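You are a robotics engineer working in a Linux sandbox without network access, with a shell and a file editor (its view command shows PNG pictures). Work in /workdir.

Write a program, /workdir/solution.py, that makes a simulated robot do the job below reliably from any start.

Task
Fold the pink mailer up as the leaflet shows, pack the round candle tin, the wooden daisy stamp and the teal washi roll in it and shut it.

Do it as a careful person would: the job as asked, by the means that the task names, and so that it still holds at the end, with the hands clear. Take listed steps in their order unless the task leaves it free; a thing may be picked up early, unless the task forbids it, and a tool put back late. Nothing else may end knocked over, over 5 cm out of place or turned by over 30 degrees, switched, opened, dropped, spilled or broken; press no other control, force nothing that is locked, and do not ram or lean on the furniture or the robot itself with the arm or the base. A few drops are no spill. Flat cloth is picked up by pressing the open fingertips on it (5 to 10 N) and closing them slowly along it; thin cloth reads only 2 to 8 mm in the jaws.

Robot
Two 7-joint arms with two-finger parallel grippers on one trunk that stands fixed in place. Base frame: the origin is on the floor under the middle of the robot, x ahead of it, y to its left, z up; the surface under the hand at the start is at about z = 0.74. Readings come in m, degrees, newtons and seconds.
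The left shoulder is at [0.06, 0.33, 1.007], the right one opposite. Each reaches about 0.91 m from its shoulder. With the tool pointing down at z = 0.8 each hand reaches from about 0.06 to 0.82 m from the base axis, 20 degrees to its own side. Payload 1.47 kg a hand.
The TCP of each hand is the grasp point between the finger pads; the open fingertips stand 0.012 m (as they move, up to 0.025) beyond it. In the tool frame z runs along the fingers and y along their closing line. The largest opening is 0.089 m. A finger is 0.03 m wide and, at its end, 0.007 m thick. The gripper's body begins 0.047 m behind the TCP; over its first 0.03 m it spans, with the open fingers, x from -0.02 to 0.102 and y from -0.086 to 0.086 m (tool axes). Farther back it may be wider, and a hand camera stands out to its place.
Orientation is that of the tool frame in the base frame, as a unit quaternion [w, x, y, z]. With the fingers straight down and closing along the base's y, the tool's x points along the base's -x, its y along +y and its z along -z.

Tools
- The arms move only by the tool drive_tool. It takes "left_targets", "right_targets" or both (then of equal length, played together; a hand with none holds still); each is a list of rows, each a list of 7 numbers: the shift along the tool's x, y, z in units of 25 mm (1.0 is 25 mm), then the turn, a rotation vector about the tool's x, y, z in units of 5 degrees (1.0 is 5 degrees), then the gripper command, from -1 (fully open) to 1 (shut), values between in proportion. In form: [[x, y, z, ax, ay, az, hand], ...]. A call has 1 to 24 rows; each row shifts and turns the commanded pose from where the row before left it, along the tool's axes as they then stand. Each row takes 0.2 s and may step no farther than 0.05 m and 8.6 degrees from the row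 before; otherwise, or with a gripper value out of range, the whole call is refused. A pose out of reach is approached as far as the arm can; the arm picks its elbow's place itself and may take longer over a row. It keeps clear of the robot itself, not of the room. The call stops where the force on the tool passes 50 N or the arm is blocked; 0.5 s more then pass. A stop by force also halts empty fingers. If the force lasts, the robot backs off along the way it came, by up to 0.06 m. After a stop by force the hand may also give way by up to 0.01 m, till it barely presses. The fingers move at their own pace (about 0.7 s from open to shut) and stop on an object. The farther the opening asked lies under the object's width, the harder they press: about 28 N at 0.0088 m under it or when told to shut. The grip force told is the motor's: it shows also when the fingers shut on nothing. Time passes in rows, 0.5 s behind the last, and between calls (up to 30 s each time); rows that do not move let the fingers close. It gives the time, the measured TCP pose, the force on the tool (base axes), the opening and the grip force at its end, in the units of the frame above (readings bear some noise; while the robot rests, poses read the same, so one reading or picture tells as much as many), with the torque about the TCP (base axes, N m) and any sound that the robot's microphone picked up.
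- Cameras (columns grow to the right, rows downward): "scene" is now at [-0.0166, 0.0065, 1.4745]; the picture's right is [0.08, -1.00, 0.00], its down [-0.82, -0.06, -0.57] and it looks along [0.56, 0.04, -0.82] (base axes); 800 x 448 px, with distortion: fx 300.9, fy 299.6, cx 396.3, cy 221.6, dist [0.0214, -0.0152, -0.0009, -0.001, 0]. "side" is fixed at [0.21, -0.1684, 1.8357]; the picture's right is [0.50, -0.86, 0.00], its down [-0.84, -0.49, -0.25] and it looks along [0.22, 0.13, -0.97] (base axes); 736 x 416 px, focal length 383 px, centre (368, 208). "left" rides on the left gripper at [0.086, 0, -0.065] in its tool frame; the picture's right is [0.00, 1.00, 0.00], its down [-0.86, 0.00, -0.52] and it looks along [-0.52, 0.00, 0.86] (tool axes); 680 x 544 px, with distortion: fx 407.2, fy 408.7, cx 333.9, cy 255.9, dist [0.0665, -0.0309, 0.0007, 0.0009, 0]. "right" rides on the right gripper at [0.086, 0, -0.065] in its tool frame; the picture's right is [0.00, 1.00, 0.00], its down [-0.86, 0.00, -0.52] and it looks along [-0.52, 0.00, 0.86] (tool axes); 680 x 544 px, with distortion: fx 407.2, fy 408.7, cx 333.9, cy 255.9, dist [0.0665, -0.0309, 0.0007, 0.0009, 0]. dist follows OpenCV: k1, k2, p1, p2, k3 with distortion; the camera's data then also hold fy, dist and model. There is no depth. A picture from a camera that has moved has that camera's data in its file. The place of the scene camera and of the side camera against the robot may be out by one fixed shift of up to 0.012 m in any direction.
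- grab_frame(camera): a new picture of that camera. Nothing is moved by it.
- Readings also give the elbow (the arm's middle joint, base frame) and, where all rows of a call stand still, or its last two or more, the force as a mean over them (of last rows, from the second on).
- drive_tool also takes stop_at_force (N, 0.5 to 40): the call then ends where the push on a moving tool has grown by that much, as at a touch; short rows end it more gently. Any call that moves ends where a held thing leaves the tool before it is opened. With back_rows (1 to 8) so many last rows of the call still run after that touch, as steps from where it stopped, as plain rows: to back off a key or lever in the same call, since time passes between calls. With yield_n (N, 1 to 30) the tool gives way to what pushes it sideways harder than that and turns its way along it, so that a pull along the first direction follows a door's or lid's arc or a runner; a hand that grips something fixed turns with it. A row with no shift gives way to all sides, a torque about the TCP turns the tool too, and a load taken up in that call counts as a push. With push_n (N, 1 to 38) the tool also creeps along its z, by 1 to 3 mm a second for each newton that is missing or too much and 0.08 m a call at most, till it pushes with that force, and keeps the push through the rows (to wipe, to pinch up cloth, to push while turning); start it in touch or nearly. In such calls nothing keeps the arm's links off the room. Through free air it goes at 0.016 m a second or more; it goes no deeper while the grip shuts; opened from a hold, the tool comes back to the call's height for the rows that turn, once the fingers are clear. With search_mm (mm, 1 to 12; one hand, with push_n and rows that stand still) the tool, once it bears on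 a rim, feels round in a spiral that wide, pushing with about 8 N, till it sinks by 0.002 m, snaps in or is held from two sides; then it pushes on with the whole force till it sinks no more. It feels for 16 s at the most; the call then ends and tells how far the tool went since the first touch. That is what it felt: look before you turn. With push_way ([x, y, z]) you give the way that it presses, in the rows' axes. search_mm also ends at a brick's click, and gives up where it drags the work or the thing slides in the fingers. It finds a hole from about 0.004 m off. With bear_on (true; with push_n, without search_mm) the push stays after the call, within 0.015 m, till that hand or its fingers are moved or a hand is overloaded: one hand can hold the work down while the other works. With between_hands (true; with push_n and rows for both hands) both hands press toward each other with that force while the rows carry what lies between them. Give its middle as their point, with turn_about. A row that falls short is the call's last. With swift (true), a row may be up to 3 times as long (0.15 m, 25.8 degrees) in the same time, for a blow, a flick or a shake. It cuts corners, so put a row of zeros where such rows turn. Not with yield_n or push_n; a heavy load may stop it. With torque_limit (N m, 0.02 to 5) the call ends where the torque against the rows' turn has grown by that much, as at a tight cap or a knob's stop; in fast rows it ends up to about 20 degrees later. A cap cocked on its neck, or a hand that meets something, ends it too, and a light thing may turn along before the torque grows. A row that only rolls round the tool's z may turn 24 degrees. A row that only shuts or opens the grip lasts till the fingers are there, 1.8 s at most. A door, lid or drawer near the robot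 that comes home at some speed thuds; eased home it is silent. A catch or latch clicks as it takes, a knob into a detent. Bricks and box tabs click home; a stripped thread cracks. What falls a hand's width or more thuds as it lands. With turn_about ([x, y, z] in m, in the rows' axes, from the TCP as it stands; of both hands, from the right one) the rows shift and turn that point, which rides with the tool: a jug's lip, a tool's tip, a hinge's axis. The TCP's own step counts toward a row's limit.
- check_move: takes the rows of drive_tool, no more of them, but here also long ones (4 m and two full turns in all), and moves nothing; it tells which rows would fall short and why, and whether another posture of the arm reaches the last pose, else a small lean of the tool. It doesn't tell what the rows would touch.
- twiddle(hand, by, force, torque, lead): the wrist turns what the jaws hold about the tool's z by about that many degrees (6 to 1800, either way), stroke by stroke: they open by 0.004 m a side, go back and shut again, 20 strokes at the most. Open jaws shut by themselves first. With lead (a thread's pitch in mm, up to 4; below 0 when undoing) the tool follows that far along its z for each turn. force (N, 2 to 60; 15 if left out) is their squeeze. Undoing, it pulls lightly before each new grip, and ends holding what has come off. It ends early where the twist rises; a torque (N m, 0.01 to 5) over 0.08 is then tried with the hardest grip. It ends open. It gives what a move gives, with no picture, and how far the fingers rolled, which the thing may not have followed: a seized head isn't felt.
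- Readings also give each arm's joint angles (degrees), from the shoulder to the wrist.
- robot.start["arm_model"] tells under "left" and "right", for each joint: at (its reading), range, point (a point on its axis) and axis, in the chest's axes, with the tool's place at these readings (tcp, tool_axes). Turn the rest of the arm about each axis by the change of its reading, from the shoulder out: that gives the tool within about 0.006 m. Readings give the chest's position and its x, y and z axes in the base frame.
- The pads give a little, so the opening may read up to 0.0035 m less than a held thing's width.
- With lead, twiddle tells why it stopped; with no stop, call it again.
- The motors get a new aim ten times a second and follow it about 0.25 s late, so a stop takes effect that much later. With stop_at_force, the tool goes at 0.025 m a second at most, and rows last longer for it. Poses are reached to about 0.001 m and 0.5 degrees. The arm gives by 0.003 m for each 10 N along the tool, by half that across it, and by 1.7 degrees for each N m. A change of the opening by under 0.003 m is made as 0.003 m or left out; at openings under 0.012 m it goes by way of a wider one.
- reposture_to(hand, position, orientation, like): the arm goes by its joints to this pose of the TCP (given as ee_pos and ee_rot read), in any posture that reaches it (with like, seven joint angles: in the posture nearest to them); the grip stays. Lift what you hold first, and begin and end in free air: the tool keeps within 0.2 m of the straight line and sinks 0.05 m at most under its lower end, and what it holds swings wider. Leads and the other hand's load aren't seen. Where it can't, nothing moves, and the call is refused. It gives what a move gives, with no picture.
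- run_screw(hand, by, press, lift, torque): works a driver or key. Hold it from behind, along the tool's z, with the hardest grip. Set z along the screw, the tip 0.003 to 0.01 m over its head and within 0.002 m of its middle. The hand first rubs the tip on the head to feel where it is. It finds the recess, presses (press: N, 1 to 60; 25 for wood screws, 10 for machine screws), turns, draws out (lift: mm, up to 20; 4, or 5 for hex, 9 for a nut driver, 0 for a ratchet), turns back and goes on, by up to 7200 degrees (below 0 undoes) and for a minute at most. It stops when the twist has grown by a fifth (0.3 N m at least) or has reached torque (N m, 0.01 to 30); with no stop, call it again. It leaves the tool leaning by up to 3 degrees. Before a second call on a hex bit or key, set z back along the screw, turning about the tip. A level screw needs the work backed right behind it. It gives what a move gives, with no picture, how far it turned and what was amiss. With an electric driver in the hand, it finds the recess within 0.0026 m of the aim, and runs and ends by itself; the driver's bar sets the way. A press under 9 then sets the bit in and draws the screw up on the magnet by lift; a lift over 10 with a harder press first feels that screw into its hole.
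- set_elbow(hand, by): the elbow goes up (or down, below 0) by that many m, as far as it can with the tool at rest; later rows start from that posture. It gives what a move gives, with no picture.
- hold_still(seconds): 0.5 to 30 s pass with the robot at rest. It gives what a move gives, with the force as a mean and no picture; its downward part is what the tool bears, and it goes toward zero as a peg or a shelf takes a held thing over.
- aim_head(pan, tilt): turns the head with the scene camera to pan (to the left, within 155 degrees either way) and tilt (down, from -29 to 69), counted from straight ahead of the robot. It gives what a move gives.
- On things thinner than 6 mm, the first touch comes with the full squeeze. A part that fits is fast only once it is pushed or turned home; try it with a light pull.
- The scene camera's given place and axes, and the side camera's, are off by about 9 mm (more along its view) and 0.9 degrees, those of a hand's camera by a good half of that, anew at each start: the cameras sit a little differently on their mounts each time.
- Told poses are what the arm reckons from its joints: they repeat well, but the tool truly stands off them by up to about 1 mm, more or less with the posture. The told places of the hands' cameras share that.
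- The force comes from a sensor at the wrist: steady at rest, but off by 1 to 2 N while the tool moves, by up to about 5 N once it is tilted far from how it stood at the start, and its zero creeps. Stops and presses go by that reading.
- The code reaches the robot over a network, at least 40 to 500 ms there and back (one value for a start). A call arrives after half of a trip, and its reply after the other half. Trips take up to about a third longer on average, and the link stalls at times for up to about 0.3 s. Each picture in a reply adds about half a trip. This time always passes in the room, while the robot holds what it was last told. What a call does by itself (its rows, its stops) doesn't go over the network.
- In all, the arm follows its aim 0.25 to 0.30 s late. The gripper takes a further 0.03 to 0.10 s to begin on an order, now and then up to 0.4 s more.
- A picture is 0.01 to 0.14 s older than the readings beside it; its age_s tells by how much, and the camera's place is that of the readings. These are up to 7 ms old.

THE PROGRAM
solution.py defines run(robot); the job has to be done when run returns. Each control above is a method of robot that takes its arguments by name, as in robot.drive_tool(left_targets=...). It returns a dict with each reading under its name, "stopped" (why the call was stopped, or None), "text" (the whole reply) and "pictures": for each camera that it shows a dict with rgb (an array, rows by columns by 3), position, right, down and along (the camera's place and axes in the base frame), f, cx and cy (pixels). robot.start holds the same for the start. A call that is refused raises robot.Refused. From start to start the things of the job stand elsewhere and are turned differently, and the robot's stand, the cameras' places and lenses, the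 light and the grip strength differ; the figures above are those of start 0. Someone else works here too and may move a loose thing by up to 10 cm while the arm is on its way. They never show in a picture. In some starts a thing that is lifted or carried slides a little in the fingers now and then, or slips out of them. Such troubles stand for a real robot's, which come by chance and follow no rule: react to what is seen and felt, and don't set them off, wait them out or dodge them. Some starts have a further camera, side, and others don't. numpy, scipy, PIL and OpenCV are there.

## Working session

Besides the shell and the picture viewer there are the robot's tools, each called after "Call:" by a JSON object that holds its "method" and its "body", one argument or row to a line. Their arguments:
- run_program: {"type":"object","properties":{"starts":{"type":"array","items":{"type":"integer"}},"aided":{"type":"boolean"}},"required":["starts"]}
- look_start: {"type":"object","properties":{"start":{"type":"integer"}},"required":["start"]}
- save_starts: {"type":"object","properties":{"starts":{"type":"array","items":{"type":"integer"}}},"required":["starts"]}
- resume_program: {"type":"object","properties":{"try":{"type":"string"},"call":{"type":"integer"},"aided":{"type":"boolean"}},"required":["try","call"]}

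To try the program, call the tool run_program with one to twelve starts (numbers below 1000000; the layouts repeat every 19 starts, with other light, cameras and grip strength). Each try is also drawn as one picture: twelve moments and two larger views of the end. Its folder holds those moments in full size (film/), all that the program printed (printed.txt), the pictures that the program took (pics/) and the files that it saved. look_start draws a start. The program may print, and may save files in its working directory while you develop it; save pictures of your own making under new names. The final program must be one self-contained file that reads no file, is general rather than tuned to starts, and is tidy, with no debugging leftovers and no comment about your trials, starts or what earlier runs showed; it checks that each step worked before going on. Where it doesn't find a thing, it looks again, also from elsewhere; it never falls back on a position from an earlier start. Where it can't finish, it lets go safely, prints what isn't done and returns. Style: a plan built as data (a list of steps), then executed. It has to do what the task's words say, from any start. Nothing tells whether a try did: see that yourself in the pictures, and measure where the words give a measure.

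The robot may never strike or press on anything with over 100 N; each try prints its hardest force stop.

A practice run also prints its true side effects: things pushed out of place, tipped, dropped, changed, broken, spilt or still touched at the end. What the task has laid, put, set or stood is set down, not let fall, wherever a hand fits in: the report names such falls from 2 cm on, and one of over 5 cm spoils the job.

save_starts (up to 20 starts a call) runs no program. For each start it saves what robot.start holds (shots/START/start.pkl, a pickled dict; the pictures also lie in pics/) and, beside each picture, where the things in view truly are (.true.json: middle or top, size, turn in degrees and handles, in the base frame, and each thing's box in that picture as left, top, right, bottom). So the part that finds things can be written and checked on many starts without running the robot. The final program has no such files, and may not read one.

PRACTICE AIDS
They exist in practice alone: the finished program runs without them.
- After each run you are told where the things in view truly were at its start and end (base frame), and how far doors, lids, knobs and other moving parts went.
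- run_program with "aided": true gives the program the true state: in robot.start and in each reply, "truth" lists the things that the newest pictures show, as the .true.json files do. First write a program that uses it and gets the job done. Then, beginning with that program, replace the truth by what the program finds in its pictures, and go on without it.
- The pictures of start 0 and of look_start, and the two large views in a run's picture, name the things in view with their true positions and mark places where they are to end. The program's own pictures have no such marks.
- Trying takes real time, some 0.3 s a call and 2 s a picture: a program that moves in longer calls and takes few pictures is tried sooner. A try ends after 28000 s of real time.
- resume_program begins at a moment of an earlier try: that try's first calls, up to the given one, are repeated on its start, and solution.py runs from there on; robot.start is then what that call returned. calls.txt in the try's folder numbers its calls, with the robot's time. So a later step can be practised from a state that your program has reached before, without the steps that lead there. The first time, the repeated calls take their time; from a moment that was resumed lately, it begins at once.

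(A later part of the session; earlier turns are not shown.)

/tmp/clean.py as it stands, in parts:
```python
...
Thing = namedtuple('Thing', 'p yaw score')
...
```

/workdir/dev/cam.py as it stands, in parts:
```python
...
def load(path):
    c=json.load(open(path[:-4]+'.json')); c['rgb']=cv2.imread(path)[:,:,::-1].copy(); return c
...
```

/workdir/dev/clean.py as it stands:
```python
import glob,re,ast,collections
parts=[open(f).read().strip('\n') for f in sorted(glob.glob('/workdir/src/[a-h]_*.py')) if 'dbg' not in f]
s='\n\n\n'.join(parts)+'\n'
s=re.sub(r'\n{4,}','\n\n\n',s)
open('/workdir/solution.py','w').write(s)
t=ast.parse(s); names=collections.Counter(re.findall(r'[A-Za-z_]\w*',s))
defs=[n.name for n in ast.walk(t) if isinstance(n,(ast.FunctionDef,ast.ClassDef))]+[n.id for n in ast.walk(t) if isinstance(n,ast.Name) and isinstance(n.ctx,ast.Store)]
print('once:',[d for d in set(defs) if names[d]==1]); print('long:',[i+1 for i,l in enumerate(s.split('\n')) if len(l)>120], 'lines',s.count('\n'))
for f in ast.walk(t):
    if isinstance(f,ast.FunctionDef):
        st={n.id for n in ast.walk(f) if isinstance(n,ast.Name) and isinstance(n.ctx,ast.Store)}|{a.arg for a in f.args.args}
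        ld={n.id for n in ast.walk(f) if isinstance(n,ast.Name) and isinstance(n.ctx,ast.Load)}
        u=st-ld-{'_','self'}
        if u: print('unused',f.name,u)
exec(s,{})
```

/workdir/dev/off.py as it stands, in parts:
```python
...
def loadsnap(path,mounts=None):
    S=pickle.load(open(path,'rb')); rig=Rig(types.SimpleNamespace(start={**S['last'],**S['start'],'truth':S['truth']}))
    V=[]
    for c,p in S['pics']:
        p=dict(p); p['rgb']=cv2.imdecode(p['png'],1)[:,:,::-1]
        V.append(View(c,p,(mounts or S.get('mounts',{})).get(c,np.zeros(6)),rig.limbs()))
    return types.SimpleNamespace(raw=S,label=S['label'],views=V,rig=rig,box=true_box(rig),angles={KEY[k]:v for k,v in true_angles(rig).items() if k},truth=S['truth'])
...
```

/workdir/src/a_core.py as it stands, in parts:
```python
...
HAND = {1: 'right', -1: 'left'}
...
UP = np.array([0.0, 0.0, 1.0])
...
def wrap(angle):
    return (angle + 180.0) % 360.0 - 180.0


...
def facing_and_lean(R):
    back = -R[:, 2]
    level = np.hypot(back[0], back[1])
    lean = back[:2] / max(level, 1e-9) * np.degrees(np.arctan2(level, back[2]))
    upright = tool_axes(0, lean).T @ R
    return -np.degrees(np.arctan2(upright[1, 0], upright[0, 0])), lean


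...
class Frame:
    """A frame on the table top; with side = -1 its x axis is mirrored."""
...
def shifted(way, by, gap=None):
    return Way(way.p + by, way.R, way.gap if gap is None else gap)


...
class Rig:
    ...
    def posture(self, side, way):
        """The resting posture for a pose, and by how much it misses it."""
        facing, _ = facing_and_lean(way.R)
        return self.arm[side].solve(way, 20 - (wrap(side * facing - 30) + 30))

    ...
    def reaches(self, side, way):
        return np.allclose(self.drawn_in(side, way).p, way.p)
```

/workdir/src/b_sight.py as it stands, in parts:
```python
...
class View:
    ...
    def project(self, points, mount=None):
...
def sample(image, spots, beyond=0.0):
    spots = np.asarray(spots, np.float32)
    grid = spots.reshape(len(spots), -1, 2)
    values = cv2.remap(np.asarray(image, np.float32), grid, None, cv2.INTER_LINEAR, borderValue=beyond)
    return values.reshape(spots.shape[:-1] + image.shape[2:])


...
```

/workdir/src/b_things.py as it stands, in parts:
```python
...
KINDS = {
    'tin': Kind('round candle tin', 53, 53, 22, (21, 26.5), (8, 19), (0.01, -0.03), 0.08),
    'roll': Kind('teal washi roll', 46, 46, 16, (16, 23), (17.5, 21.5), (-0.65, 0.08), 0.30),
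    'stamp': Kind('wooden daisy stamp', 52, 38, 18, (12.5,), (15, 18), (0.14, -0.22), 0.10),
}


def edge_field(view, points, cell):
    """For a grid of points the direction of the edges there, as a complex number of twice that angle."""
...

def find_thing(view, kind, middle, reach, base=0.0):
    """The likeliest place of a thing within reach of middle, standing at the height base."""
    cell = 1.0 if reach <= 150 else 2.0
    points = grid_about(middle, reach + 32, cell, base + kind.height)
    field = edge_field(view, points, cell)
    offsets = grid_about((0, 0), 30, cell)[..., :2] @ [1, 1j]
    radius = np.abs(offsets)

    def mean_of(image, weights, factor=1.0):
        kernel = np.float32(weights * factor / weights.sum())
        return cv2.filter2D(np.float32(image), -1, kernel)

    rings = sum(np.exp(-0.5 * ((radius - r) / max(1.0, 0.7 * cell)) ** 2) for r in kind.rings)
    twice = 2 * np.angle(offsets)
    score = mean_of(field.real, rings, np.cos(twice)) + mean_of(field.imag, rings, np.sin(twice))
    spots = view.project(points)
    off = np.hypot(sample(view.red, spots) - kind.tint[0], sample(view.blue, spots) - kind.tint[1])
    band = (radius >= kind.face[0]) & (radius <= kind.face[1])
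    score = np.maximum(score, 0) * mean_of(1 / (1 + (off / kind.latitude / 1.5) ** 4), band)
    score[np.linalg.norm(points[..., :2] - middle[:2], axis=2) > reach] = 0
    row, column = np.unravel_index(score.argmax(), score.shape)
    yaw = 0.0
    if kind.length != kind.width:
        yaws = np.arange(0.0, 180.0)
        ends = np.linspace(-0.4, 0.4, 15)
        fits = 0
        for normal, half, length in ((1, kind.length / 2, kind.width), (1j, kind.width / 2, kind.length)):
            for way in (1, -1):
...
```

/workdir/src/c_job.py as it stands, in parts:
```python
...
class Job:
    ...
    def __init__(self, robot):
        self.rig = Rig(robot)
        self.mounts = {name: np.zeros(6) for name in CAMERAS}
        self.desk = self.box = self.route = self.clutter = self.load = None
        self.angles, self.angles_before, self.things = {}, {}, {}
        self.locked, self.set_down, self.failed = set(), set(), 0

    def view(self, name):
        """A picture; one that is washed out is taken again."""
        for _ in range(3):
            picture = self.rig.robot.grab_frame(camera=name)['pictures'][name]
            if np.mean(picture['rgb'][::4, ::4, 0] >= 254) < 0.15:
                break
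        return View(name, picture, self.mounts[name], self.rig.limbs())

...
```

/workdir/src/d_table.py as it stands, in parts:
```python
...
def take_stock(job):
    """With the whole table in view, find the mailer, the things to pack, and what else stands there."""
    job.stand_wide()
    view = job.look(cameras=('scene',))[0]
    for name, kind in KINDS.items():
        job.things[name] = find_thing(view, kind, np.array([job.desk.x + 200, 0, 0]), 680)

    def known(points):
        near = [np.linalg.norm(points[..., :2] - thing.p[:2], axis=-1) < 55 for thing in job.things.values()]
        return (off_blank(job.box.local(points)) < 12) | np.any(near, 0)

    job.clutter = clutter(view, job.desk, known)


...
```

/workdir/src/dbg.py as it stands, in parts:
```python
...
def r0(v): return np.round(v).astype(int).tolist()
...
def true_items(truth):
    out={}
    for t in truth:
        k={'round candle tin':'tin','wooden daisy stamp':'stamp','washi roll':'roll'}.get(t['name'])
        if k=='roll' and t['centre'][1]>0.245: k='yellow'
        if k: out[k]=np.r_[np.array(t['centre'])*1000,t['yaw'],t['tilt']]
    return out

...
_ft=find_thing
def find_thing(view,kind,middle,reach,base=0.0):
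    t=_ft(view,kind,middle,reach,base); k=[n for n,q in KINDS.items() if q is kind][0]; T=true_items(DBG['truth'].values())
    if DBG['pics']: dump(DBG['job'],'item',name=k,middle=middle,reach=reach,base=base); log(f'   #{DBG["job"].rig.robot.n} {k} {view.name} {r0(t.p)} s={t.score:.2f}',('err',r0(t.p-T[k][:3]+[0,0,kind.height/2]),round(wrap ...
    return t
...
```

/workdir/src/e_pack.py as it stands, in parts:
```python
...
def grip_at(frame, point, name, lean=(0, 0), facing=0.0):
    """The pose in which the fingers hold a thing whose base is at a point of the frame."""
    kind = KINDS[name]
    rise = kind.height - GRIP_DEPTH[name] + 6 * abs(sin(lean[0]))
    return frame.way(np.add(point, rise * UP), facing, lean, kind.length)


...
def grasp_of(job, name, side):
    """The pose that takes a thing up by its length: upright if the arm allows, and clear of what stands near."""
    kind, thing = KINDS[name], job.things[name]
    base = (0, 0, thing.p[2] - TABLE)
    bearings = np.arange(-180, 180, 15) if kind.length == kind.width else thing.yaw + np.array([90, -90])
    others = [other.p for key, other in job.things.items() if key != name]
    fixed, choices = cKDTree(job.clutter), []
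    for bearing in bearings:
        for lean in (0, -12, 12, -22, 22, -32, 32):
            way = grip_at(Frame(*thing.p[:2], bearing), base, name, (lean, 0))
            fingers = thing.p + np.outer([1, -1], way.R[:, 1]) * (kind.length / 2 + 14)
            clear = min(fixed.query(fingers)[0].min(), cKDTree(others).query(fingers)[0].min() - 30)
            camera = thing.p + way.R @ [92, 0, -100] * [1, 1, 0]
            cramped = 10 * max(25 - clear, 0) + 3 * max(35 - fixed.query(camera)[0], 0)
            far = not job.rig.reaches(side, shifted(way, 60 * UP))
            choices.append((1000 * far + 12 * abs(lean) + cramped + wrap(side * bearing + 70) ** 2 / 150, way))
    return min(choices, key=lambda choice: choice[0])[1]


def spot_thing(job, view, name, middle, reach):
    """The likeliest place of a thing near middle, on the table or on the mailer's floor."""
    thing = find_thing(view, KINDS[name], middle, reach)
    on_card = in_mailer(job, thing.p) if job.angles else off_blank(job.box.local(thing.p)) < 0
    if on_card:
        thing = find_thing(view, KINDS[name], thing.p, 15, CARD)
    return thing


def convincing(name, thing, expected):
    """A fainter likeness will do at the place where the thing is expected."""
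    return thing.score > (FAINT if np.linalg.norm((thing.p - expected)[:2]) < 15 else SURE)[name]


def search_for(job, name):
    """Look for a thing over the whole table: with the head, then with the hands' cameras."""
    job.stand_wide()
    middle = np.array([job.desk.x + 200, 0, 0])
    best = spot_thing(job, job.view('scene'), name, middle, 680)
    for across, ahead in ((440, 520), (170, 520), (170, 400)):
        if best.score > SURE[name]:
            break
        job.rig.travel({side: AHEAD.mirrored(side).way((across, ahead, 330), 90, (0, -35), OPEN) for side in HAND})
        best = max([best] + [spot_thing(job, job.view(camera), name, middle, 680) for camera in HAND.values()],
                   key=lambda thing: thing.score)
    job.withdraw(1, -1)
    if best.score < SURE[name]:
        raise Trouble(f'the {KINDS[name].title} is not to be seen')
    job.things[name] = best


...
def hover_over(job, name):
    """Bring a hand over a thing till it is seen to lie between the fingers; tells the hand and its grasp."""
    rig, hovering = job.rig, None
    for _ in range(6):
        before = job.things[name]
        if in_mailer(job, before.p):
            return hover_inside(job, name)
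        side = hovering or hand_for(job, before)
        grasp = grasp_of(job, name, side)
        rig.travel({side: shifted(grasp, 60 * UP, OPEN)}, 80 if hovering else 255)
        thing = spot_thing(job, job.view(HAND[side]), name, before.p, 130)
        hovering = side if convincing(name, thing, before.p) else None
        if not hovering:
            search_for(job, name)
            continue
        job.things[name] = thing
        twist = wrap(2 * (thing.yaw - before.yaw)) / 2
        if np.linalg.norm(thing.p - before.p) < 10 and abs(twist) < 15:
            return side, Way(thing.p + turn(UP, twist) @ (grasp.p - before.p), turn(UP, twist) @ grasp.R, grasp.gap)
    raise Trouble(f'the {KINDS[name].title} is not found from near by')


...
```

```bash
cd /workdir && cat src/dbg.py; cat dev/sum.sh; ls dev
```

```text
def tip_of(way):
    return way.p + way.R[:, 2] * finger_reach(way.gap)


np.set_printoptions(suppress=True,linewidth=200)
SH={'front wall':'F','back wall':'B','left front ear':'eLF','right front ear':'eRF','left back ear':'eLB','right back ear':'eRB','left outer wall':'oL','right outer wall':'oR','left wall top':'tL','right wall top':'tR','left inner wall':'iL','right inner wall':'iR','lid':'lid','left lid wing':'wL','right lid wing':'wR','tuck flap':'tuck'}
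def r1(v): return np.round(v,1).tolist()
def r0(v): return np.round(v).astype(int).tolist()
_ri=Rig.__init__
def _init(s,robot):
    if 'arm_model' not in robot.start:
        for k in ('arm_model','chest position','chest axes'): robot.start.setdefault(k,ST10[k])
    _ri(s,robot)
Rig.__init__=_init
def grab(rig,c):
    r=rig.robot.grab_frame(camera=c)
    if 'truth' in r: rig.last['truth']=r['truth']
    return r
def true_box(rig):
    m=[t for t in rig.last.get('truth',[]) if t['name']=='pink mailer']
    if not m: return None
    return Frame(m[0]['centre'][0]*1000,m[0]['centre'][1]*1000,m[0]['yaw'])
def true_angles(rig): return {SH.get(t['name'][12:]):t['now'] for t in rig.last.get('truth',[]) if 'moves' in t}
def show(job,label):
    rig=job.rig; T=true_angles(rig); B=job.box.mirrored(1)
    m=[t for t in rig.last.get('truth',[]) if t['name']=='pink mailer']
    box=(r0(B.local(np.array(m[0]['centre'])*1000)),r1(wrap(m[0]['yaw']-B.yaw)),m[0]['tilt']) if m else ''
    S=job.__dict__.setdefault('seen',{}); ch=[k for k in SH.values() if k in T and abs(T[k]-S.get(k,0))>1.5]; S.update({k:T[k] for k in ch})
    if box==S.get('box'): box=''
    else: S['box']=box
    print(label,'|',' '.join(f"{k}={T[k]:.0f}" for k in ch),'|',box,
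      *[f"{n}{r0(B.local(tip_of(rig.pose(s))))}{r0(rig.force(s)@B.axes)}" for n,s in (('L',-1),('R',1)) if rig.pose(s).p[2]<TABLE+190])
def qs(rig): print('   q',r0(rig.joints(-1)),r0(rig.joints(1)))
_drive=Rig.drive
def _d2(s,ways,*a,**kw):
    n=len(s.heard); _drive(s,ways,*a,**kw); n=max(n,DBG.get('hn',0) if DBG.get('hn',0)<=len(s.heard) else 0); DBG['hn']=len(s.heard)
    for l in s.heard[n:].split('\n'):
        if l.strip() and not l.startswith(('left_','right_','chest','head ','time','stops so far')) and 'joints allow' not in l: log('   >>',f"#{s.robot.n}",l[:110].split('; the comm')[0])
    a,c=[s.arm[h].limbs(s.joints(h),s.opening(h)) for h in HAND]
    D=np.linalg.norm(a[:,None,:3]-c[None,:,:3],axis=2)-a[:,None,3]-c[None,:,3]
    if D.min()<3: print('   NEAR',round(D.min()),r0(np.unravel_index(D.argmin(),D.shape)))
    for h in ways:
        A=s.arm[h]; q=s.joints(h); m=np.minimum(q-A.low,A.high-q)
        if m.min()<4: print('   LIMIT',HAND[h],r0(q))
Rig.drive=_d2
_show=show
def show(job,label): _show(job,f"#{getattr(job.rig.robot,'n','')} {label}")
def guarded(f):
    def run(robot):
        try: f(robot)
        except Trouble as e:
            import traceback; print('TROUBLE',str(e)[:170],[f.name for f in traceback.extract_tb(e.__traceback__)][2:])
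    return run
def fine(job,side,label=''):
    rig=job.rig; T=true_angles(rig); B=job.box.mirrored(side); s='R' if side>0 else 'L'
    print(label,r1([T.get(k+s,np.nan) for k in 'oti']),r1(B.local(tip_of(rig.pose(side)))),r1(rig.force(side)@B.axes))
def true_items(truth):
    out={}
    for t in truth:
        k={'round candle tin':'tin','wooden daisy stamp':'stamp','washi roll':'roll'}.get(t['name'])
        if k=='roll' and t['centre'][1]>0.245: k='yellow'
        if k: out[k]=np.r_[np.array(t['centre'])*1000,t['yaw'],t['tilt']]
    return out

import pickle,base64,zlib,time as _time
KEY={'F':'front','B':'back','lid':'lid','tuck':'tuck'}
for _s,_c in ((1,'R'),(-1,'L')): KEY.update({f'e{_c}F':('ear',_s,-1),f'e{_c}B':('ear',_s,1),'o'+_c:('outer',_s),'t'+_c:('top',_s),'i'+_c:('inner',_s),'w'+_c:('wing',_s)})
YEK={v:k for k,v in KEY.items()}
def err(b,t): return r1([*t.local(b.origin)[:2],wrap(b.yaw-t.yaw)])
DBG=dict(pics=[],truth={},label='',cheat=False,known={})
def merge_truth(r):
    for t in r.get('truth',[]): DBG['truth'][(t['name'],t['centre'][1]>0.245 if t['name']=='washi roll' else 0)]=t
class Count:
    def __init__(s,robot,n=0): s._r=robot; s.n=n; s.start=robot.start; s.Refused=robot.Refused
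    def __getattr__(s,k):
        f=getattr(s._r,k)
        def g(**kw):
            s.n+=1; r=f(**kw)
            if k!='grab_frame': DBG['pics']=[]; DBG['truth']={}
            else:
                c=kw['camera']; p=dict(r['pictures'][c]); p['png']=cv2.imencode('.png',p.pop('rgb')[:,:,::-1])[1]
                DBG['pics']=[q for q in DBG['pics'] if q[0]!=c]+[(c,p)]
            merge_truth(r)
            if r.get('stopped') and 'left the tool' in r['stopped']: log('   LEFT',s.n,r['stopped'][11:32])
            return r
        return g
def dump(job,tag,**more):
    rig=job.rig
    pickle.dump(dict(label=DBG['label'],pics=DBG['pics'],truth=list(DBG['truth'].values()),mounts=job.mounts,last={k:v for k,v in rig.last.items() if k not in('pictures','truth')},start={k:rig.robot.start[k] for k in ('arm_model','chest position','chest axes')},**more),open(f'{tag}{rig.robot.n:03d}.pkl','wb'))
import builtins
LOG=open('log.txt','a') if not globals().get('OFFLINE') else None
def log(*a,**k):
    if LOG: builtins.print(*a,file=LOG,flush=True,**k)
    else: builtins.print(*a,**k)
_look=Job.look
def _l2(job,*guesses,cameras=CAMERAS):
    expected=guesses[0] if guesses else None
    prior=dict(box0=(job.box.x,job.box.y,job.box.yaw),angles0=dict(job.angles),expected=expected,guesses=guesses)
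    try: views=_look(job,*guesses,cameras=cameras)
    finally: dump(job,'look',**prior)
    rig=job.rig; rig.last['truth']=list(DBG['truth'].values()); T=true_box(rig)
    moved=np.hypot(job.box.x-prior['box0'][0],job.box.y-prior['box0'][1])
    if moved>25 and job.angles: print('   BOX MOVED',rig.robot.n,round(moved))
    if T is None: log(f' #{rig.robot.n} look',r1([job.box.x,job.box.y,job.box.yaw]),' '.join(f'{YEK.get(k,k)}={job.angles[k]:.0f}' for k in expected or ())); return views
    A={KEY[k]:v for k,v in true_angles(rig).items() if k}; e=err(job.box,T); K=DBG['known']
    ch=' '.join(f'{YEK[k]}={v:.0f}'+(f'({job.angles.get(k,0):.0f})' if abs(job.angles.get(k,0)-v)>4 else '') for k,v in A.items() if abs(K.get(k,0)-v)>2.5 or abs(job.angles.get(k,0)-v)>12)
    K.update({k:v for k,v in A.items() if abs(K.get(k,0)-v)>2.5})
    log(f' #{rig.robot.n}',r0([T.x,T.y,T.yaw]),'err',e,ch,' '.join(f'~{YEK.get(k,k)}={job.angles[k]:.0f}' for k in expected or () if k not in A))
    return views
Job.look=_l2
def save(job,label):
    S={k:v for k,v in job.__dict__.items() if k not in('rig','seen','load')}
    S={k:('Frame',v.x,v.y,v.yaw) if isinstance(v,Frame) else {n:tuple(t) for n,t in v.items()} if k=='things' else v for k,v in S.items()}
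    S['_n']=job.rig.robot.n; S['_gaps']={h:job.rig.aim[h].gap for h in HAND}; S['_start']={k:job.rig.robot.start[k] for k in ('arm_model','chest position','chest axes')}; S['_known']=DBG['known']
    pickle.dump(S,open(f"state{S['_n']:03d}.pkl",'wb')); DBG['label']=label; log(f"#{S['_n']} {label}")
def restore(robot):
    if 'STATE' not in globals(): DBG['job']=Job(Count(robot,0)); return DBG['job']
    S=pickle.loads(zlib.decompress(base64.b64decode(STATE))); robot.start.update(S.pop('_start')); job=Job(Count(robot,S.pop('_n'))); DBG['known']=S.pop('_known'); DBG['job']=job
    for h,g in S.pop('_gaps').items(): job.rig.aim[h]=job.rig.aim[h]._replace(gap=g)
    for k,v in S.items(): setattr(job,k,Frame(*v[1:]) if isinstance(v,tuple) and v and v[0]=='Frame' else {n:Thing(*t) for n,t in v.items()} if k=='things' else v)
    if job.angles.get(('inner',-1),0)>80: job.locked={1,-1}
    return job
_ft=find_thing
def find_thing(view,kind,middle,reach,base=0.0):
    t=_ft(view,kind,middle,reach,base); k=[n for n,q in KINDS.items() if q is kind][0]; T=true_items(DBG['truth'].values())
    if DBG['pics']: dump(DBG['job'],'item',name=k,middle=middle,reach=reach,base=base); log(f'   #{DBG["job"].rig.robot.n} {k} {view.name} {r0(t.p)} s={t.score:.2f}',('err',r0(t.p-T[k][:3]+[0,0,kind.height/2]),round(wrap(2*(t.yaw-T[k][3]))/2) if k=='stamp' else '') if k in T else '')
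    return t
def trace(job,side,keys,split=1):
    """print angles after every (split) poses of one hand"""
    rig=job.rig; mv=rig.move
    def m(h,*path,**k):
        if h!=side or not DBG.get('trace',True): return mv(h,*path,**k)
        for i in range(0,len(path),split):
            mv(h,*path[i:i+split],**k); T=true_angles(rig); B=job.box.mirrored(side)
            print(f'#{rig.robot.n}',' '.join(f'{T.get(q,np.nan):.0f}' for q in keys.split()),r0(B.local(tip_of(rig.pose(side)))),r0(rig.force(side)@B.axes),round(rig.opening(side)),r1(rig.reading(side,'wrist_torque')@B.axes),r0(rig.force(-side)@B.axes),err(job.box,true_box(rig)) if true_box(rig) else '')
    rig.move=m; print('   ',keys)
def play(robot,first=0,last=None,prep=None):
    job=restore(robot)
    if prep: prep(job)
    def wrapped(i,step):
        def act(job,*a):
            if job.box: save(job,f'{i} {step.title}')
            return step.act(job,*a)
        return step._replace(act=act)
    left=execute(job,[wrapped(i,st) for i,st in enumerate(PLAN)][first:last])
    if left: print('FAILED at',left[0].title,'call',job.rig.robot.n)
    elif last is None: print('ALL DONE')
    else: save(job,'end')
    return job
_lg=let_go
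def let_go(job): print('   (call',job.rig.robot.n,')'); log('   TROUBLE at',job.rig.robot.n); _lg(job)
def trace2(job,side,keys,split=1,cams=('scene',)):
    rig=job.rig; mv=rig.move
    def m(h,*path,**k):
        if h!=side: return mv(h,*path,**k)
        for i in range(0,len(path),split):
            mv(h,*path[i:i+split],**k)
            for c in cams: rig.robot.grab_frame(camera=c)
            rig.last['truth']=list(DBG['truth'].values()); T=true_angles(rig); B=job.box.mirrored(side)
            print(f'#{rig.robot.n}',' '.join(f'{T.get(q,np.nan):.0f}' for q in keys.split()),r0(B.local(tip_of(rig.pose(side)))),r0(rig.force(side)@B.axes),round(rig.opening(side)),r0(rig.force(-side)@B.axes),err(job.box,true_box(rig)) if true_box(rig) else '')
    rig.move=m; print('   ',keys)

_d3=Rig.drive
def _d4(s,ways,*a,**kw):
    before=dict(s.aim)
    try: _d3(s,ways,*a,**kw)
    except Stopped as e:
        if 'stop_at_force' not in kw:
            import traceback
            log('   STOP',s.robot.n,[f.name for f in traceback.extract_stack()][-7:-1],[l for l in s.last['text'].split('\n') if not l.startswith(('left_','right_','chest','head ','time'))])
            for h,p in ways.items():
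                log('     ',HAND[h],'q',r0(s.joints(h)),'at',r0(s.pose(h).p),'F',r0(s.force(h)),'path',[(r0(w.p),round(facing_and_lean(w.R)[0]),r0(facing_and_lean(w.R)[1])) for w in [before[h]]+p[:8]])
        raise
Rig.drive=_d4
#!/bin/bash
for d in "$@"; do echo "== $d"; grep -E "TROUBLE|LIMIT|NEAR|stopped|>> .*(force|block|reach|thud)" $d/log.txt | cut -c1-170 | head -12; python - $d <<'P'
import sys,re
L=open(sys.argv[1]+'/log.txt').read().split('\n')
E=[[float(v) for v in re.search(r'err \[(.*?)\]',l)[1].split(',')] for l in L if l.startswith(' #') and 'err [' in l]
import numpy as np
if E: print('  max box err',np.abs(E).max(0))
S={}
for l in L:
    m=re.match(r'   #\d+ (\w+) (\w+) .* s=([\d.]+)',l)
    if m: S.setdefault(m[1]+'/'+m[2][0],[]).append(m[3][1:])
print('  ',' '.join(k+':'+','.join(sorted(set(v))) for k,v in S.items()))
P
done
avg.npz
cam.py
chain.py
clean.py
clr.py
col.py
drop.sh
fitc.py
item.py
k1.py
kin.py
lib0.py
lib1.py
m.sh
mk.sh
mont.py
off.py
ov.py
r1.py
r2.py
r3.py
r4.py
reach.py
st1.py
st10.py
sum.sh
t1.py
t2.py
t3.py
t4.py
t5.py
t6.py
t7.py
t8.py
t9.py
```

```bash
cd /workdir && python3 - <<'E'
import re
p='src/b_things.py'; s=open(p).read()
s=s.replace('''def find_thing(view, kind, middle, reach, base=0.0):
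    """The likeliest place of a thing within reach of middle, standing at the height base."""''','''def find_thing(view, kind, middle, reach, base=0.0, trust=lambda points: 1.0):
    """The likeliest place of a thing within reach of middle, standing at the height base; trust weighs the places."""''')
s=s.replace('''    score = np.maximum(score, 0) * mean_of(1 / (1 + (off / kind.latitude / 1.5) ** 4), band)
''','''    score = np.maximum(score, 0) * mean_of(1 / (1 + (off / kind.latitude / 1.5) ** 4), band) * trust(points)
''')
open(p,'w').write(s)
p='src/dbg.py'; s=open(p).read()
s=s.replace("def find_thing(view,kind,middle,reach,base=0.0):\n    t=_ft(view,kind,middle,reach,base);","def find_thing(view,kind,middle,reach,base=0.0,**kw):\n    t=_ft(view,kind,middle,reach,base,**kw);")
open(p,'w').write(s)
E
cat > dev/t10.py <<'E'
exec(open('/workdir/dev/off.py').read())
import glob
fs=sorted(glob.glob('runs/0[89]*/item0[12]*.pkl')+glob.glob('runs/1*/item0[12]*.pkl'))
seen=set()
for f in fs:
    raw=pickle.load(open(f,'rb'))
    if raw['reach']<600: continue
    st=f.split('/')[1].split('_')[1]
    if st in seen: continue
    seen.add(st)
    S=loadsnap(f); v=[v for v in S.views if v.name=='scene'][0]; T=true_items(S.truth)
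    out=[]
    for k,kind in KINDS.items():
        reachable=lambda P:(np.hypot(P[...,0]-60,abs(P[...,1])-330)<900)
        t=_ft(v,kind,raw['middle'],680,trust=reachable)
        t2=_ft(v,kind,raw['middle'],680,trust=lambda P:reachable(P)*(np.linalg.norm(P[...,:2]-t.p[:2],axis=-1)>30))
        e=np.linalg.norm(t.p[:2]-T[k][:2]) if k in T else -1
        sp=v.project(t.p+kind.height*UP+np.array([[10,0,0],[-10,0,0],[0,10,0],[0,-10,0.]]))
        out.append(f'{k} {t.score:.2f} e{e:.0f} 2nd {t2.score:.2f}'+(f' rgb{r0(sample(v.rgb,sp).mean(0))} {sample(v.red,sp).mean():.2f},{sample(v.blue,sp).mean():.2f}' if k=='tin' else ''))
    print(f.split('/')[1],' | '.join(out))
E
python3 dev/t10.py
```

```text
080_start0 tin 0.65 e3 2nd 0.35 rgb[248, 245, 236] -0.02,-0.01 | roll 0.49 e8 2nd 0.13 | stamp 0.89 e3 2nd 0.40
080_start1 tin 0.51 e4 2nd 0.32 rgb[245, 243, 230] -0.04,0.02 | roll 0.55 e4 2nd 0.12 | stamp 0.87 e2 2nd 0.35
080_start3 tin 0.67 e3 2nd 0.34 rgb[223, 217, 197] -0.01,-0.02 | roll 0.47 e4 2nd 0.13 | stamp 0.86 e4 2nd 0.44
080_start4 tin 0.66 e0 2nd 0.36 rgb[223, 213, 196] 0.00,-0.04 | roll 0.44 e4 2nd 0.12 | stamp 0.85 e1 2nd 0.40
092_start11 tin 0.62 e1 2nd 0.42 rgb[241, 236, 213] -0.04,-0.02 | roll 0.57 e4 2nd 0.13 | stamp 0.93 e8 2nd 0.39
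092_start5 tin 0.67 e5 2nd 0.36 rgb[228, 215, 188] -0.02,-0.03 | roll 0.42 e6 2nd 0.13 | stamp 0.85 e1 2nd 0.43
092_start6 tin 0.67 e1 2nd 0.36 rgb[221, 219, 200] -0.01,-0.01 | roll 0.59 e0 2nd 0.13 | stamp 0.90 e2 2nd 0.38
092_start7 tin 0.63 e2 2nd 0.31 rgb[243, 233, 212] -0.04,-0.02 | roll 0.57 e3 2nd 0.14 | stamp 0.93 e2 2nd 0.36
092_start8 tin 0.59 e3 2nd 0.41 rgb[224, 230, 219] -0.03,0.01 | roll 0.59 e2 2nd 0.12 | stamp 0.91 e1 2nd 0.43
093_start12 tin 0.64 e3 2nd 0.39 rgb[242, 241, 239] -0.01,0.00 | roll 0.52 e5 2nd 0.11 | stamp 0.88 e4 2nd 0.39
093_start13 tin 0.70 e1 2nd 0.42 rgb[218, 204, 176] 0.01,-0.05 | roll 0.42 e4 2nd 0.13 | stamp 0.89 e2 2nd 0.38
093_start14 tin 0.66 e6 2nd 0.39 rgb[240, 231, 214] -0.02,-0.03 | roll 0.46 e5 2nd 0.14 | stamp 0.90 e1 2nd 0.33
093_start15 tin 0.66 e7 2nd 0.45 rgb[233, 215, 188] 0.01,-0.04 | roll 0.51 e4 2nd 0.12 | stamp 0.85 e3 2nd 0.41
093_start16 tin 0.57 e4 2nd 0.32 rgb[136, 138, 134] -0.02,0.02 | roll 0.59 e3 2nd 0.12 | stamp 0.90 e1 2nd 0.42
095_start17 tin 0.63 e2 2nd 0.32 rgb[224, 219, 203] -0.03,0.01 | roll 0.50 e2 2nd 0.14 | stamp 0.88 e1 2nd 0.40
095_start18 tin 0.67 e4 2nd 0.37 rgb[226, 218, 197] -0.01,-0.03 | roll 0.46 e3 2nd 0.12 | stamp 0.88 e1 2nd 0.38
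096_start2 tin 0.66 e4 2nd 0.42 rgb[240, 235, 206] -0.04,-0.03 | roll 0.48 e5 2nd 0.15 | stamp 0.90 e7 2nd 0.46
096_start9 tin 0.69 e4 2nd 0.34 rgb[220, 219, 199] -0.02,-0.02 | roll 0.49 e2 2nd 0.13 | stamp 0.88 e4 2nd 0.40
098_start22 tin 0.42 e9 2nd 0.32 rgb[243, 239, 225] -0.06,0.04 | roll 0.54 e6 2nd 0.15 | stamp 0.86 e3 2nd 0.38
098_start23 tin 0.51 e4 2nd 0.37 rgb[242, 235, 222] -0.04,0.02 | roll 0.51 e4 2nd 0.14 | stamp 0.86 e6 2nd 0.39
```

```bash
cd /workdir && python3 - <<'E'
p='src/b_things.py'; s=open(p).read()
s=s.replace('''    off = np.hypot(sample(view.red, spots) - kind.tint[0], sample(view.blue, spots) - kind.tint[1])
''','''    off = np.hypot(sample(view.red, spots) - kind.tint[0], sample(view.blue, spots) - kind.tint[1])
    off /= 1 + sample(view.rgb[..., 0] >= 250, spots)
''')
open(p,'w').write(s)
E
python3 dev/t10.py; python3 - <<'E'
exec(open('/workdir/dev/off.py').read())
S=loadsnap('runs/098_start22/item017.pkl'); v=[v for v in S.views if v.name=='scene'][0]
im=v.rgb[:,:,::-1].astype(np.uint8)
cv2.imwrite('v/a.png',cv2.resize(im,None,fx=1.6,fy=1.6,interpolation=cv2.INTER_CUBIC))
E
```

```text
080_start0 tin 0.67 e3 2nd 0.35 rgb[248, 245, 236] -0.02,-0.01 | roll 0.49 e8 2nd 0.43 | stamp 0.89 e3 2nd 0.40
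080_start1 tin 0.66 e4 2nd 0.32 rgb[245, 243, 230] -0.04,0.02 | roll 0.55 e4 2nd 0.40 | stamp 0.90 e2 2nd 0.35
080_start3 tin 0.67 e3 2nd 0.34 rgb[223, 217, 197] -0.01,-0.02 | roll 0.47 e4 2nd 0.14 | stamp 0.86 e4 2nd 0.44
080_start4 tin 0.66 e0 2nd 0.36 rgb[223, 213, 196] 0.00,-0.04 | roll 0.44 e4 2nd 0.15 | stamp 0.85 e1 2nd 0.40
092_start11 tin 0.64 e1 2nd 0.42 rgb[241, 236, 213] -0.04,-0.02 | roll 0.57 e4 2nd 0.38 | stamp 0.93 e8 2nd 0.39
092_start5 tin 0.67 e5 2nd 0.36 rgb[228, 215, 188] -0.02,-0.03 | roll 0.42 e6 2nd 0.25 | stamp 0.85 e1 2nd 0.43
092_start6 tin 0.68 e1 2nd 0.36 rgb[221, 219, 200] -0.01,-0.01 | roll 0.59 e0 2nd 0.38 | stamp 0.90 e2 2nd 0.38
092_start7 tin 0.67 e2 2nd 0.31 rgb[243, 233, 212] -0.04,-0.02 | roll 0.57 e3 2nd 0.41 | stamp 0.93 e2 2nd 0.36
092_start8 tin 0.59 e3 2nd 0.41 rgb[224, 230, 219] -0.03,0.01 | roll 0.59 e2 2nd 0.12 | stamp 0.91 e1 2nd 0.43
093_start12 tin 0.65 e3 2nd 0.39 rgb[242, 241, 239] -0.01,0.00 | roll 0.52 e5 2nd 0.36 | stamp 0.88 e4 2nd 0.39
093_start13 tin 0.70 e1 2nd 0.42 rgb[218, 204, 176] 0.01,-0.05 | roll 0.42 e4 2nd 0.35 | stamp 0.90 e2 2nd 0.38
093_start14 tin 0.68 e6 2nd 0.39 rgb[240, 231, 214] -0.02,-0.03 | roll 0.46 e5 2nd 0.44 | stamp 0.90 e1 2nd 0.33
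093_start15 tin 0.66 e7 2nd 0.45 rgb[233, 215, 188] 0.01,-0.04 | roll 0.51 e4 2nd 0.17 | stamp 0.85 e3 2nd 0.41
093_start16 tin 0.57 e4 2nd 0.32 rgb[136, 138, 134] -0.02,0.02 | roll 0.59 e3 2nd 0.12 | stamp 0.90 e1 2nd 0.42
095_start17 tin 0.68 e2 2nd 0.32 rgb[224, 219, 203] -0.03,0.01 | roll 0.50 e2 2nd 0.33 | stamp 0.88 e1 2nd 0.40
095_start18 tin 0.67 e4 2nd 0.37 rgb[226, 218, 197] -0.01,-0.03 | roll 0.46 e3 2nd 0.18 | stamp 0.88 e1 2nd 0.38
096_start2 tin 0.69 e4 2nd 0.42 rgb[240, 235, 206] -0.04,-0.03 | roll 0.48 e5 2nd 0.36 | stamp 0.90 e7 2nd 0.46
096_start9 tin 0.69 e4 2nd 0.34 rgb[220, 219, 199] -0.02,-0.02 | roll 0.49 e2 2nd 0.13 | stamp 0.88 e4 2nd 0.40
098_start22 tin 0.65 e6 2nd 0.32 rgb[247, 241, 227] -0.06,0.04 | roll 0.54 e6 2nd 0.40 | stamp 0.88 e3 2nd 0.38
098_start23 tin 0.67 e4 2nd 0.37 rgb[242, 235, 222] -0.04,0.02 | roll 0.51 e4 2nd 0.44 | stamp 0.86 e6 2nd 0.39
```

View /workdir/v/a.png

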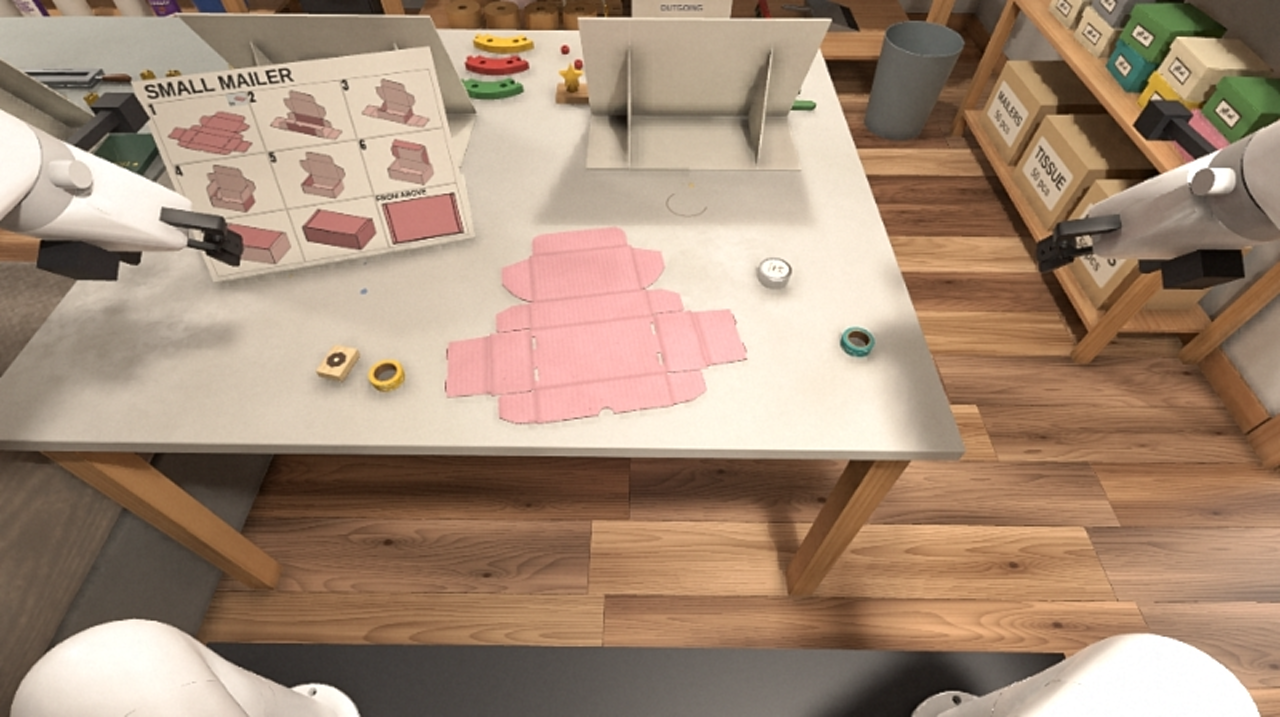

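```bash
cd /workdir && python3 - <<'E'
p='src/b_things.py'; s=open(p).read()
s=s.replace('''    off /= 1 + sample(view.rgb[..., 0] >= 250, spots)
''','''    off = np.maximum(off - GLARE * sample(view.rgb[..., 0] >= 250, spots), 0)
''')
s=s.replace('''(0.14, -0.22), 0.10),
}
''','''(0.14, -0.22), 0.10),
}
# How much farther off the tint may be where a picture is washed out.
GLARE = 0.07
''')
open(p,'w').write(s)
E
python3 dev/t10.py | cut -c1-140
```

```text
080_start0 tin 0.67 e3 2nd 0.35 rgb[248, 245, 236] -0.02,-0.01 | roll 0.49 e8 2nd 0.17 | stamp 0.89 e3 2nd 0.40
080_start1 tin 0.68 e4 2nd 0.32 rgb[245, 243, 230] -0.04,0.02 | roll 0.55 e4 2nd 0.17 | stamp 0.90 e2 2nd 0.35
080_start3 tin 0.67 e3 2nd 0.34 rgb[223, 217, 197] -0.01,-0.02 | roll 0.47 e4 2nd 0.13 | stamp 0.86 e4 2nd 0.44
080_start4 tin 0.66 e0 2nd 0.36 rgb[223, 213, 196] 0.00,-0.04 | roll 0.44 e4 2nd 0.12 | stamp 0.85 e1 2nd 0.40
092_start11 tin 0.65 e3 2nd 0.42 rgb[248, 245, 222] -0.04,-0.02 | roll 0.57 e4 2nd 0.17 | stamp 0.93 e8 2nd 0.39
092_start5 tin 0.67 e5 2nd 0.36 rgb[228, 215, 188] -0.02,-0.03 | roll 0.42 e6 2nd 0.15 | stamp 0.85 e1 2nd 0.43
092_start6 tin 0.68 e1 2nd 0.36 rgb[221, 219, 200] -0.01,-0.01 | roll 0.59 e0 2nd 0.16 | stamp 0.90 e2 2nd 0.38
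092_start7 tin 0.68 e2 2nd 0.31 rgb[243, 233, 212] -0.04,-0.02 | roll 0.57 e3 2nd 0.18 | stamp 0.93 e2 2nd 0.36
092_start8 tin 0.59 e3 2nd 0.41 rgb[224, 230, 219] -0.03,0.01 | roll 0.59 e2 2nd 0.12 | stamp 0.91 e1 2nd 0.43
093_start12 tin 0.65 e3 2nd 0.39 rgb[242, 241, 239] -0.01,0.00 | roll 0.52 e5 2nd 0.14 | stamp 0.88 e4 2nd 0.39
093_start13 tin 0.70 e1 2nd 0.43 rgb[218, 204, 176] 0.01,-0.05 | roll 0.42 e4 2nd 0.16 | stamp 0.90 e2 2nd 0.38
093_start14 tin 0.69 e6 2nd 0.39 rgb[240, 231, 214] -0.02,-0.03 | roll 0.46 e5 2nd 0.18 | stamp 0.90 e1 2nd 0.33
093_start15 tin 0.66 e7 2nd 0.45 rgb[233, 215, 188] 0.01,-0.04 | roll 0.51 e4 2nd 0.12 | stamp 0.85 e3 2nd 0.41
093_start16 tin 0.57 e4 2nd 0.32 rgb[136, 138, 134] -0.02,0.02 | roll 0.59 e3 2nd 0.12 | stamp 0.90 e1 2nd 0.42
095_start17 tin 0.68 e2 2nd 0.32 rgb[224, 219, 203] -0.03,0.01 | roll 0.50 e2 2nd 0.17 | stamp 0.88 e1 2nd 0.40
095_start18 tin 0.67 e4 2nd 0.37 rgb[226, 218, 197] -0.01,-0.03 | roll 0.46 e3 2nd 0.13 | stamp 0.88 e1 2nd 0.38
096_start2 tin 0.70 e4 2nd 0.42 rgb[240, 235, 206] -0.04,-0.03 | roll 0.48 e5 2nd 0.18 | stamp 0.90 e7 2nd 0.46
096_start9 tin 0.69 e4 2nd 0.34 rgb[220, 219, 199] -0.02,-0.02 | roll 0.49 e2 2nd 0.13 | stamp 0.88 e4 2nd 0.40
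098_start22 tin 0.67 e6 2nd 0.32 rgb[247, 241, 227] -0.06,0.04 | roll 0.54 e6 2nd 0.19 | stamp 0.89 e3 2nd 0.38
098_start23 tin 0.68 e4 2nd 0.37 rgb[242, 235, 222] -0.04,0.02 | roll 0.51 e4 2nd 0.19 | stamp 0.86 e6 2nd 0.39
```

```bash
cd /workdir && python3 - <<'E'
p='src/e_pack.py'; s=open(p).read()
s=s.replace('''            far = not job.rig.reaches(side, shifted(way, 60 * UP))
            choices.append((1000 * far + 12 * abs(lean) + cramped + wrap(side * bearing + 70) ** 2 / 150, way))
''','''            far = not job.rig.reaches(side, shifted(way, 60 * UP))
            facing = wrap(side * bearing)
            twisted = (facing + 70) ** 2 / 150 + 500 * (facing < -125)
            choices.append((1000 * far + 12 * abs(lean) + cramped + twisted, way))
''')
s=s.replace('''def spot_thing(job, view, name, middle, reach):
    """The likeliest place of a thing near middle, on the table or on the mailer's floor."""
    thing = find_thing(view, KINDS[name], middle, reach)
''','''def spot_thing(job, view, name, middle, reach, **options):
    """The likeliest place of a thing near middle, on the table or on the mailer's floor."""
    thing = find_thing(view, KINDS[name], middle, reach, **options)
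''')
s=s.replace('''def convincing(name, thing, expected):''','''def spot_anywhere(job, view, name):
    """The likeliest place of a thing within the arms' reach; places where it was sought in vain count less."""
    def trust(points):
        def away(place):
            return np.linalg.norm((points - place)[..., :2], axis=-1)

        in_reach = np.min([away(arm.points[1]) for arm in job.rig.arm.values()], 0) < 900
        return in_reach * 0.7 ** sum(away(place) < 25 for place in job.sought[name])

    return spot_thing(job, view, name, np.array([job.desk.x + 200, 0, 0]), 680, trust=trust)


def convincing(name, thing, expected):''')
s=s.replace('''    middle = np.array([job.desk.x + 200, 0, 0])
    best = spot_thing(job, job.view('scene'), name, middle, 680)
''','''    best = spot_anywhere(job, job.view('scene'), name)
''')
s=s.replace('''[spot_thing(job, job.view(camera), name, middle, 680) for camera in HAND.values()],''','''[spot_anywhere(job, job.view(camera), name) for camera in HAND.values()],''')
s=s.replace('''        if not hovering:
            search_for(job, name)
''','''        if not hovering:
            job.sought[name].append(before.p)
            search_for(job, name)
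''')
open(p,'w').write(s)
p='src/d_table.py'; s=open(p).read()
s=s.replace('''    for name, kind in KINDS.items():
        job.things[name] = find_thing(view, kind, np.array([job.desk.x + 200, 0, 0]), 680)
''','''    job.things = {name: spot_anywhere(job, view, name) for name in KINDS}
''')
open(p,'w').write(s)
p='src/c_job.py'; s=open(p).read()
s=s.replace('''        self.locked, self.set_down, self.failed = set(), set(), 0
''','''        self.locked, self.set_down, self.failed = set(), set(), 0
        self.sought = {name: [] for name in KINDS}
''')
open(p,'w').write(s)
E
cat > dev/t11.py <<'E'
exec(open('/workdir/dev/off.py').read())
S=loadsnap('runs/098_start22/item017.pkl'); rig=S.rig
for side in (1,-1):
  for x,y in ((350,100),(420,300),(450,550),(600,250),(680,550),(700,150),(350,450)):
    out=[]
    for f in (-140,-125,-90,0,55,70):
        w=grip_at(Frame(x,-side*y,side*f),(0,0,0),'stamp')
        q,m=rig.posture(side,w); out.append(f'{f}: {q[6]:.0f}/{q[4]:.0f}/{m:.0f}')
    print(side,x,y,'  '.join(out))
print(rig.arm[1].low,rig.arm[1].high)
E
python3 dev/t11.py
```

```text
1 350 100 -140: 174/0/23  -125: 164/-1/0  -90: 129/-1/0  0: 39/-1/0  55: -16/-1/0  70: -31/-1/0
1 420 300 -140: 143/2/0  -125: 128/2/0  -90: 93/2/0  0: 3/2/0  55: -52/2/0  70: -67/2/0
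1 450 550 -140: 99/16/0  -125: 84/16/0  -90: 49/16/0  0: -41/16/0  55: -96/16/0  70: -111/16/0
1 600 250 -140: 144/7/0  -125: 129/7/0  -90: 94/7/0  0: 4/7/0  55: -51/7/0  70: -66/7/0
1 680 550 -140: 114/13/0  -125: 99/13/0  -90: 64/13/0  0: -26/13/0  55: -81/13/0  70: -96/13/0
1 700 150 -140: 154/4/0  -125: 139/4/0  -90: 104/4/0  0: 14/4/0  55: -41/4/0  70: -56/4/0
1 350 450 -140: 120/-4/0  -125: 105/-4/0  -90: 70/-4/0  0: -20/-4/0  55: -75/-4/0  70: -90/-4/0
-1 350 100 -140: 174/0/23  -125: 164/-1/0  -90: 129/-1/0  0: 39/-1/0  55: -16/-1/0  70: -31/-1/0
-1 420 300 -140: 143/2/0  -125: 128/2/0  -90: 93/2/0  0: 3/2/0  55: -52/2/0  70: -67/2/0
-1 450 550 -140: 99/16/0  -125: 84/16/0  -90: 49/16/0  0: -41/16/0  55: -96/16/0  70: -111/16/0
-1 600 250 -140: 144/7/0  -125: 129/7/0  -90: 94/7/0  0: 4/7/0  55: -51/7/0  70: -66/7/0
-1 680 550 -140: 114/13/0  -125: 99/13/0  -90: 64/13/0  0: -26/13/0  55: -81/13/0  70: -96/13/0
-1 700 150 -140: 154/4/0  -125: 139/4/0  -90: 104/4/0  0: 14/4/0  55: -41/4/0  70: -56/4/0
-1 350 450 -140: 120/-4/0  -125: 105/-4/0  -90: 70/-4/0  0: -20/-4/0  55: -75/-4/0  70: -90/-4/0
[-175. -116. -175.   -3. -175.  -95. -175.] [175. 118. 175. 181. 175. 178. 175.]
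```

```bash
cd /workdir && sed -i 's/500 \* (facing < -125)/500 * (facing < -120)/' src/e_pack.py && cat > dev/t12.py <<'E'
exec(open('/workdir/dev/off.py').read())
S=loadsnap('runs/098_start22/item017.pkl'); rig=S.rig
seen=set()
for d in sorted(glob.glob('runs/0[89]*_start*')):
    st=int(d.split('start')[1])%19
    fs=sorted(glob.glob(d+'/state*.pkl'))
    if st in seen or len(fs)<3: continue
    Z=pickle.load(open(fs[1],'rb'))
    if Z.get('clutter') is None: continue
    seen.add(st)
    job=types.SimpleNamespace(rig=rig,clutter=Z['clutter'],things={n:Thing(*t) for n,t in Z['things'].items()})
    t=job.things['stamp']; side=1 if t.p[1]<0 else -1; tree=cKDTree(job.clutter); out=[]
    for yaw in (t.yaw,*range(30,91,15)):
        job.things['stamp']=t._replace(yaw=yaw)
        w=grasp_of(job,'stamp',side); f,l=facing_and_lean(w.R)
        out.append(f'{yaw:.0f}: f{wrap(side*f):.0f} l{np.hypot(*l):.0f} c{tree.query(t.p+w.R@[92,0,-100]*[1,1,0])[0]:.0f}')
    print(st,r0(t.p[:2]),' | '.join(out))
E
python3 dev/t12.py
```

```text
0 [440, 398] 62: f28 l0 c72 | 30: f-120 l0 c141 | 45: f45 l0 c48 | 60: f30 l0 c70 | 75: f15 l0 c88 | 90: f0 l0 c102
1 [546, 382] 160: f-70 l0 c123 | 30: f-120 l0 c75 | 45: f45 l0 c107 | 60: f30 l0 c88 | 75: f15 l0 c77 | 90: f0 l0 c74
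3 [536, 436] 168: f-78 l0 c142 | 30: f-120 l0 c129 | 45: f45 l0 c45 | 60: f30 l0 c61 | 75: f15 l0 c78 | 90: f0 l0 c94
4 [604, 436] 126: f-36 l0 c58 | 30: f-120 l0 c101 | 45: f45 l0 c79 | 60: f30 l0 c64 | 75: f15 l0 c49 | 90: f0 l0 c40
11 [547, 380] 6: f-96 l0 c151 | 30: f-120 l0 c131 | 45: f45 l0 c91 | 60: f30 l0 c74 | 75: f15 l0 c64 | 90: f0 l0 c61
5 [577, 500] 113: f-23 l0 c76 | 30: f-120 l0 c132 | 45: f45 l0 c86 | 60: f30 l0 c80 | 75: f15 l0 c70 | 90: f0 l0 c67
6 [502, 386] 173: f-83 l0 c77 | 30: f-120 l0 c27 | 45: f45 l0 c85 | 60: f30 l0 c70 | 75: f15 l0 c56 | 90: f0 l0 c46
7 [517, 396] 30: f-120 l0 c91 | 30: f-120 l0 c91 | 45: f45 l0 c100 | 60: f30 l0 c81 | 75: f15 l0 c64 | 90: f0 l0 c55
8 [563, 392] 9: f-99 l0 c111 | 30: f-120 l0 c78 | 45: f45 l0 c76 | 60: f30 l0 c58 | 75: f15 l0 c48 | 90: f0 l0 c39
12 [546, 430] 28: f-118 l0 c17 | 30: f-120 l0 c14 | 45: f45 l0 c127 | 60: f30 l0 c110 | 75: f15 l0 c101 | 90: f0 l0 c91
13 [631, 258] 47: f43 l0 c51 | 30: f-120 l0 c96 | 45: f45 l0 c54 | 60: f30 l0 c38 | 75: f15 l0 c27 | 90: f0 l0 c13
14 [380, 243] 103: f-13 l0 c44 | 30: f-120 l0 c66 | 45: f45 l0 c114 | 60: f30 l0 c98 | 75: f15 l0 c80 | 90: f0 l0 c61
15 [562, 548] 141: f-51 l0 c124 | 30: f-120 l0 c191 | 45: f45 l0 c49 | 60: f30 l0 c73 | 75: f15 l0 c96 | 90: f0 l0 c115
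16 [500, 418] 177: f-87 l0 c62 | 30: f-120 l0 c15 | 45: f45 l0 c78 | 60: f30 l0 c60 | 75: f15 l0 c51 | 90: f0 l0 c47
17 [601, 332] 71: f19 l0 c73 | 30: f-120 l0 c73 | 45: f45 l0 c106 | 60: f30 l0 c85 | 75: f15 l0 c71 | 90: f0 l0 c59
18 [678, 262] 69: f21 l0 c80 | 30: f-120 l0 c64 | 45: f45 l0 c101 | 60: f30 l0 c86 | 75: f15 l0 c77 | 90: f0 l0 c65
2 [689, 542] 165: f-75 l0 c31 | 30: f-120 l0 c98 | 45: f45 l0 c78 | 60: f30 l0 c63 | 75: f15 l0 c54 | 90: f0 l0 c47
9 [464, 544] 165: f-75 l0 c104 | 30: f-120 l0 c128 | 45: f45 l0 c75 | 60: f30 l0 c60 | 75: f15 l0 c51 | 90: f0 l0 c48
```

```bash
cd /workdir && python3 dev/clean.py
```

```text
once: []
long: [] lines 1709
```

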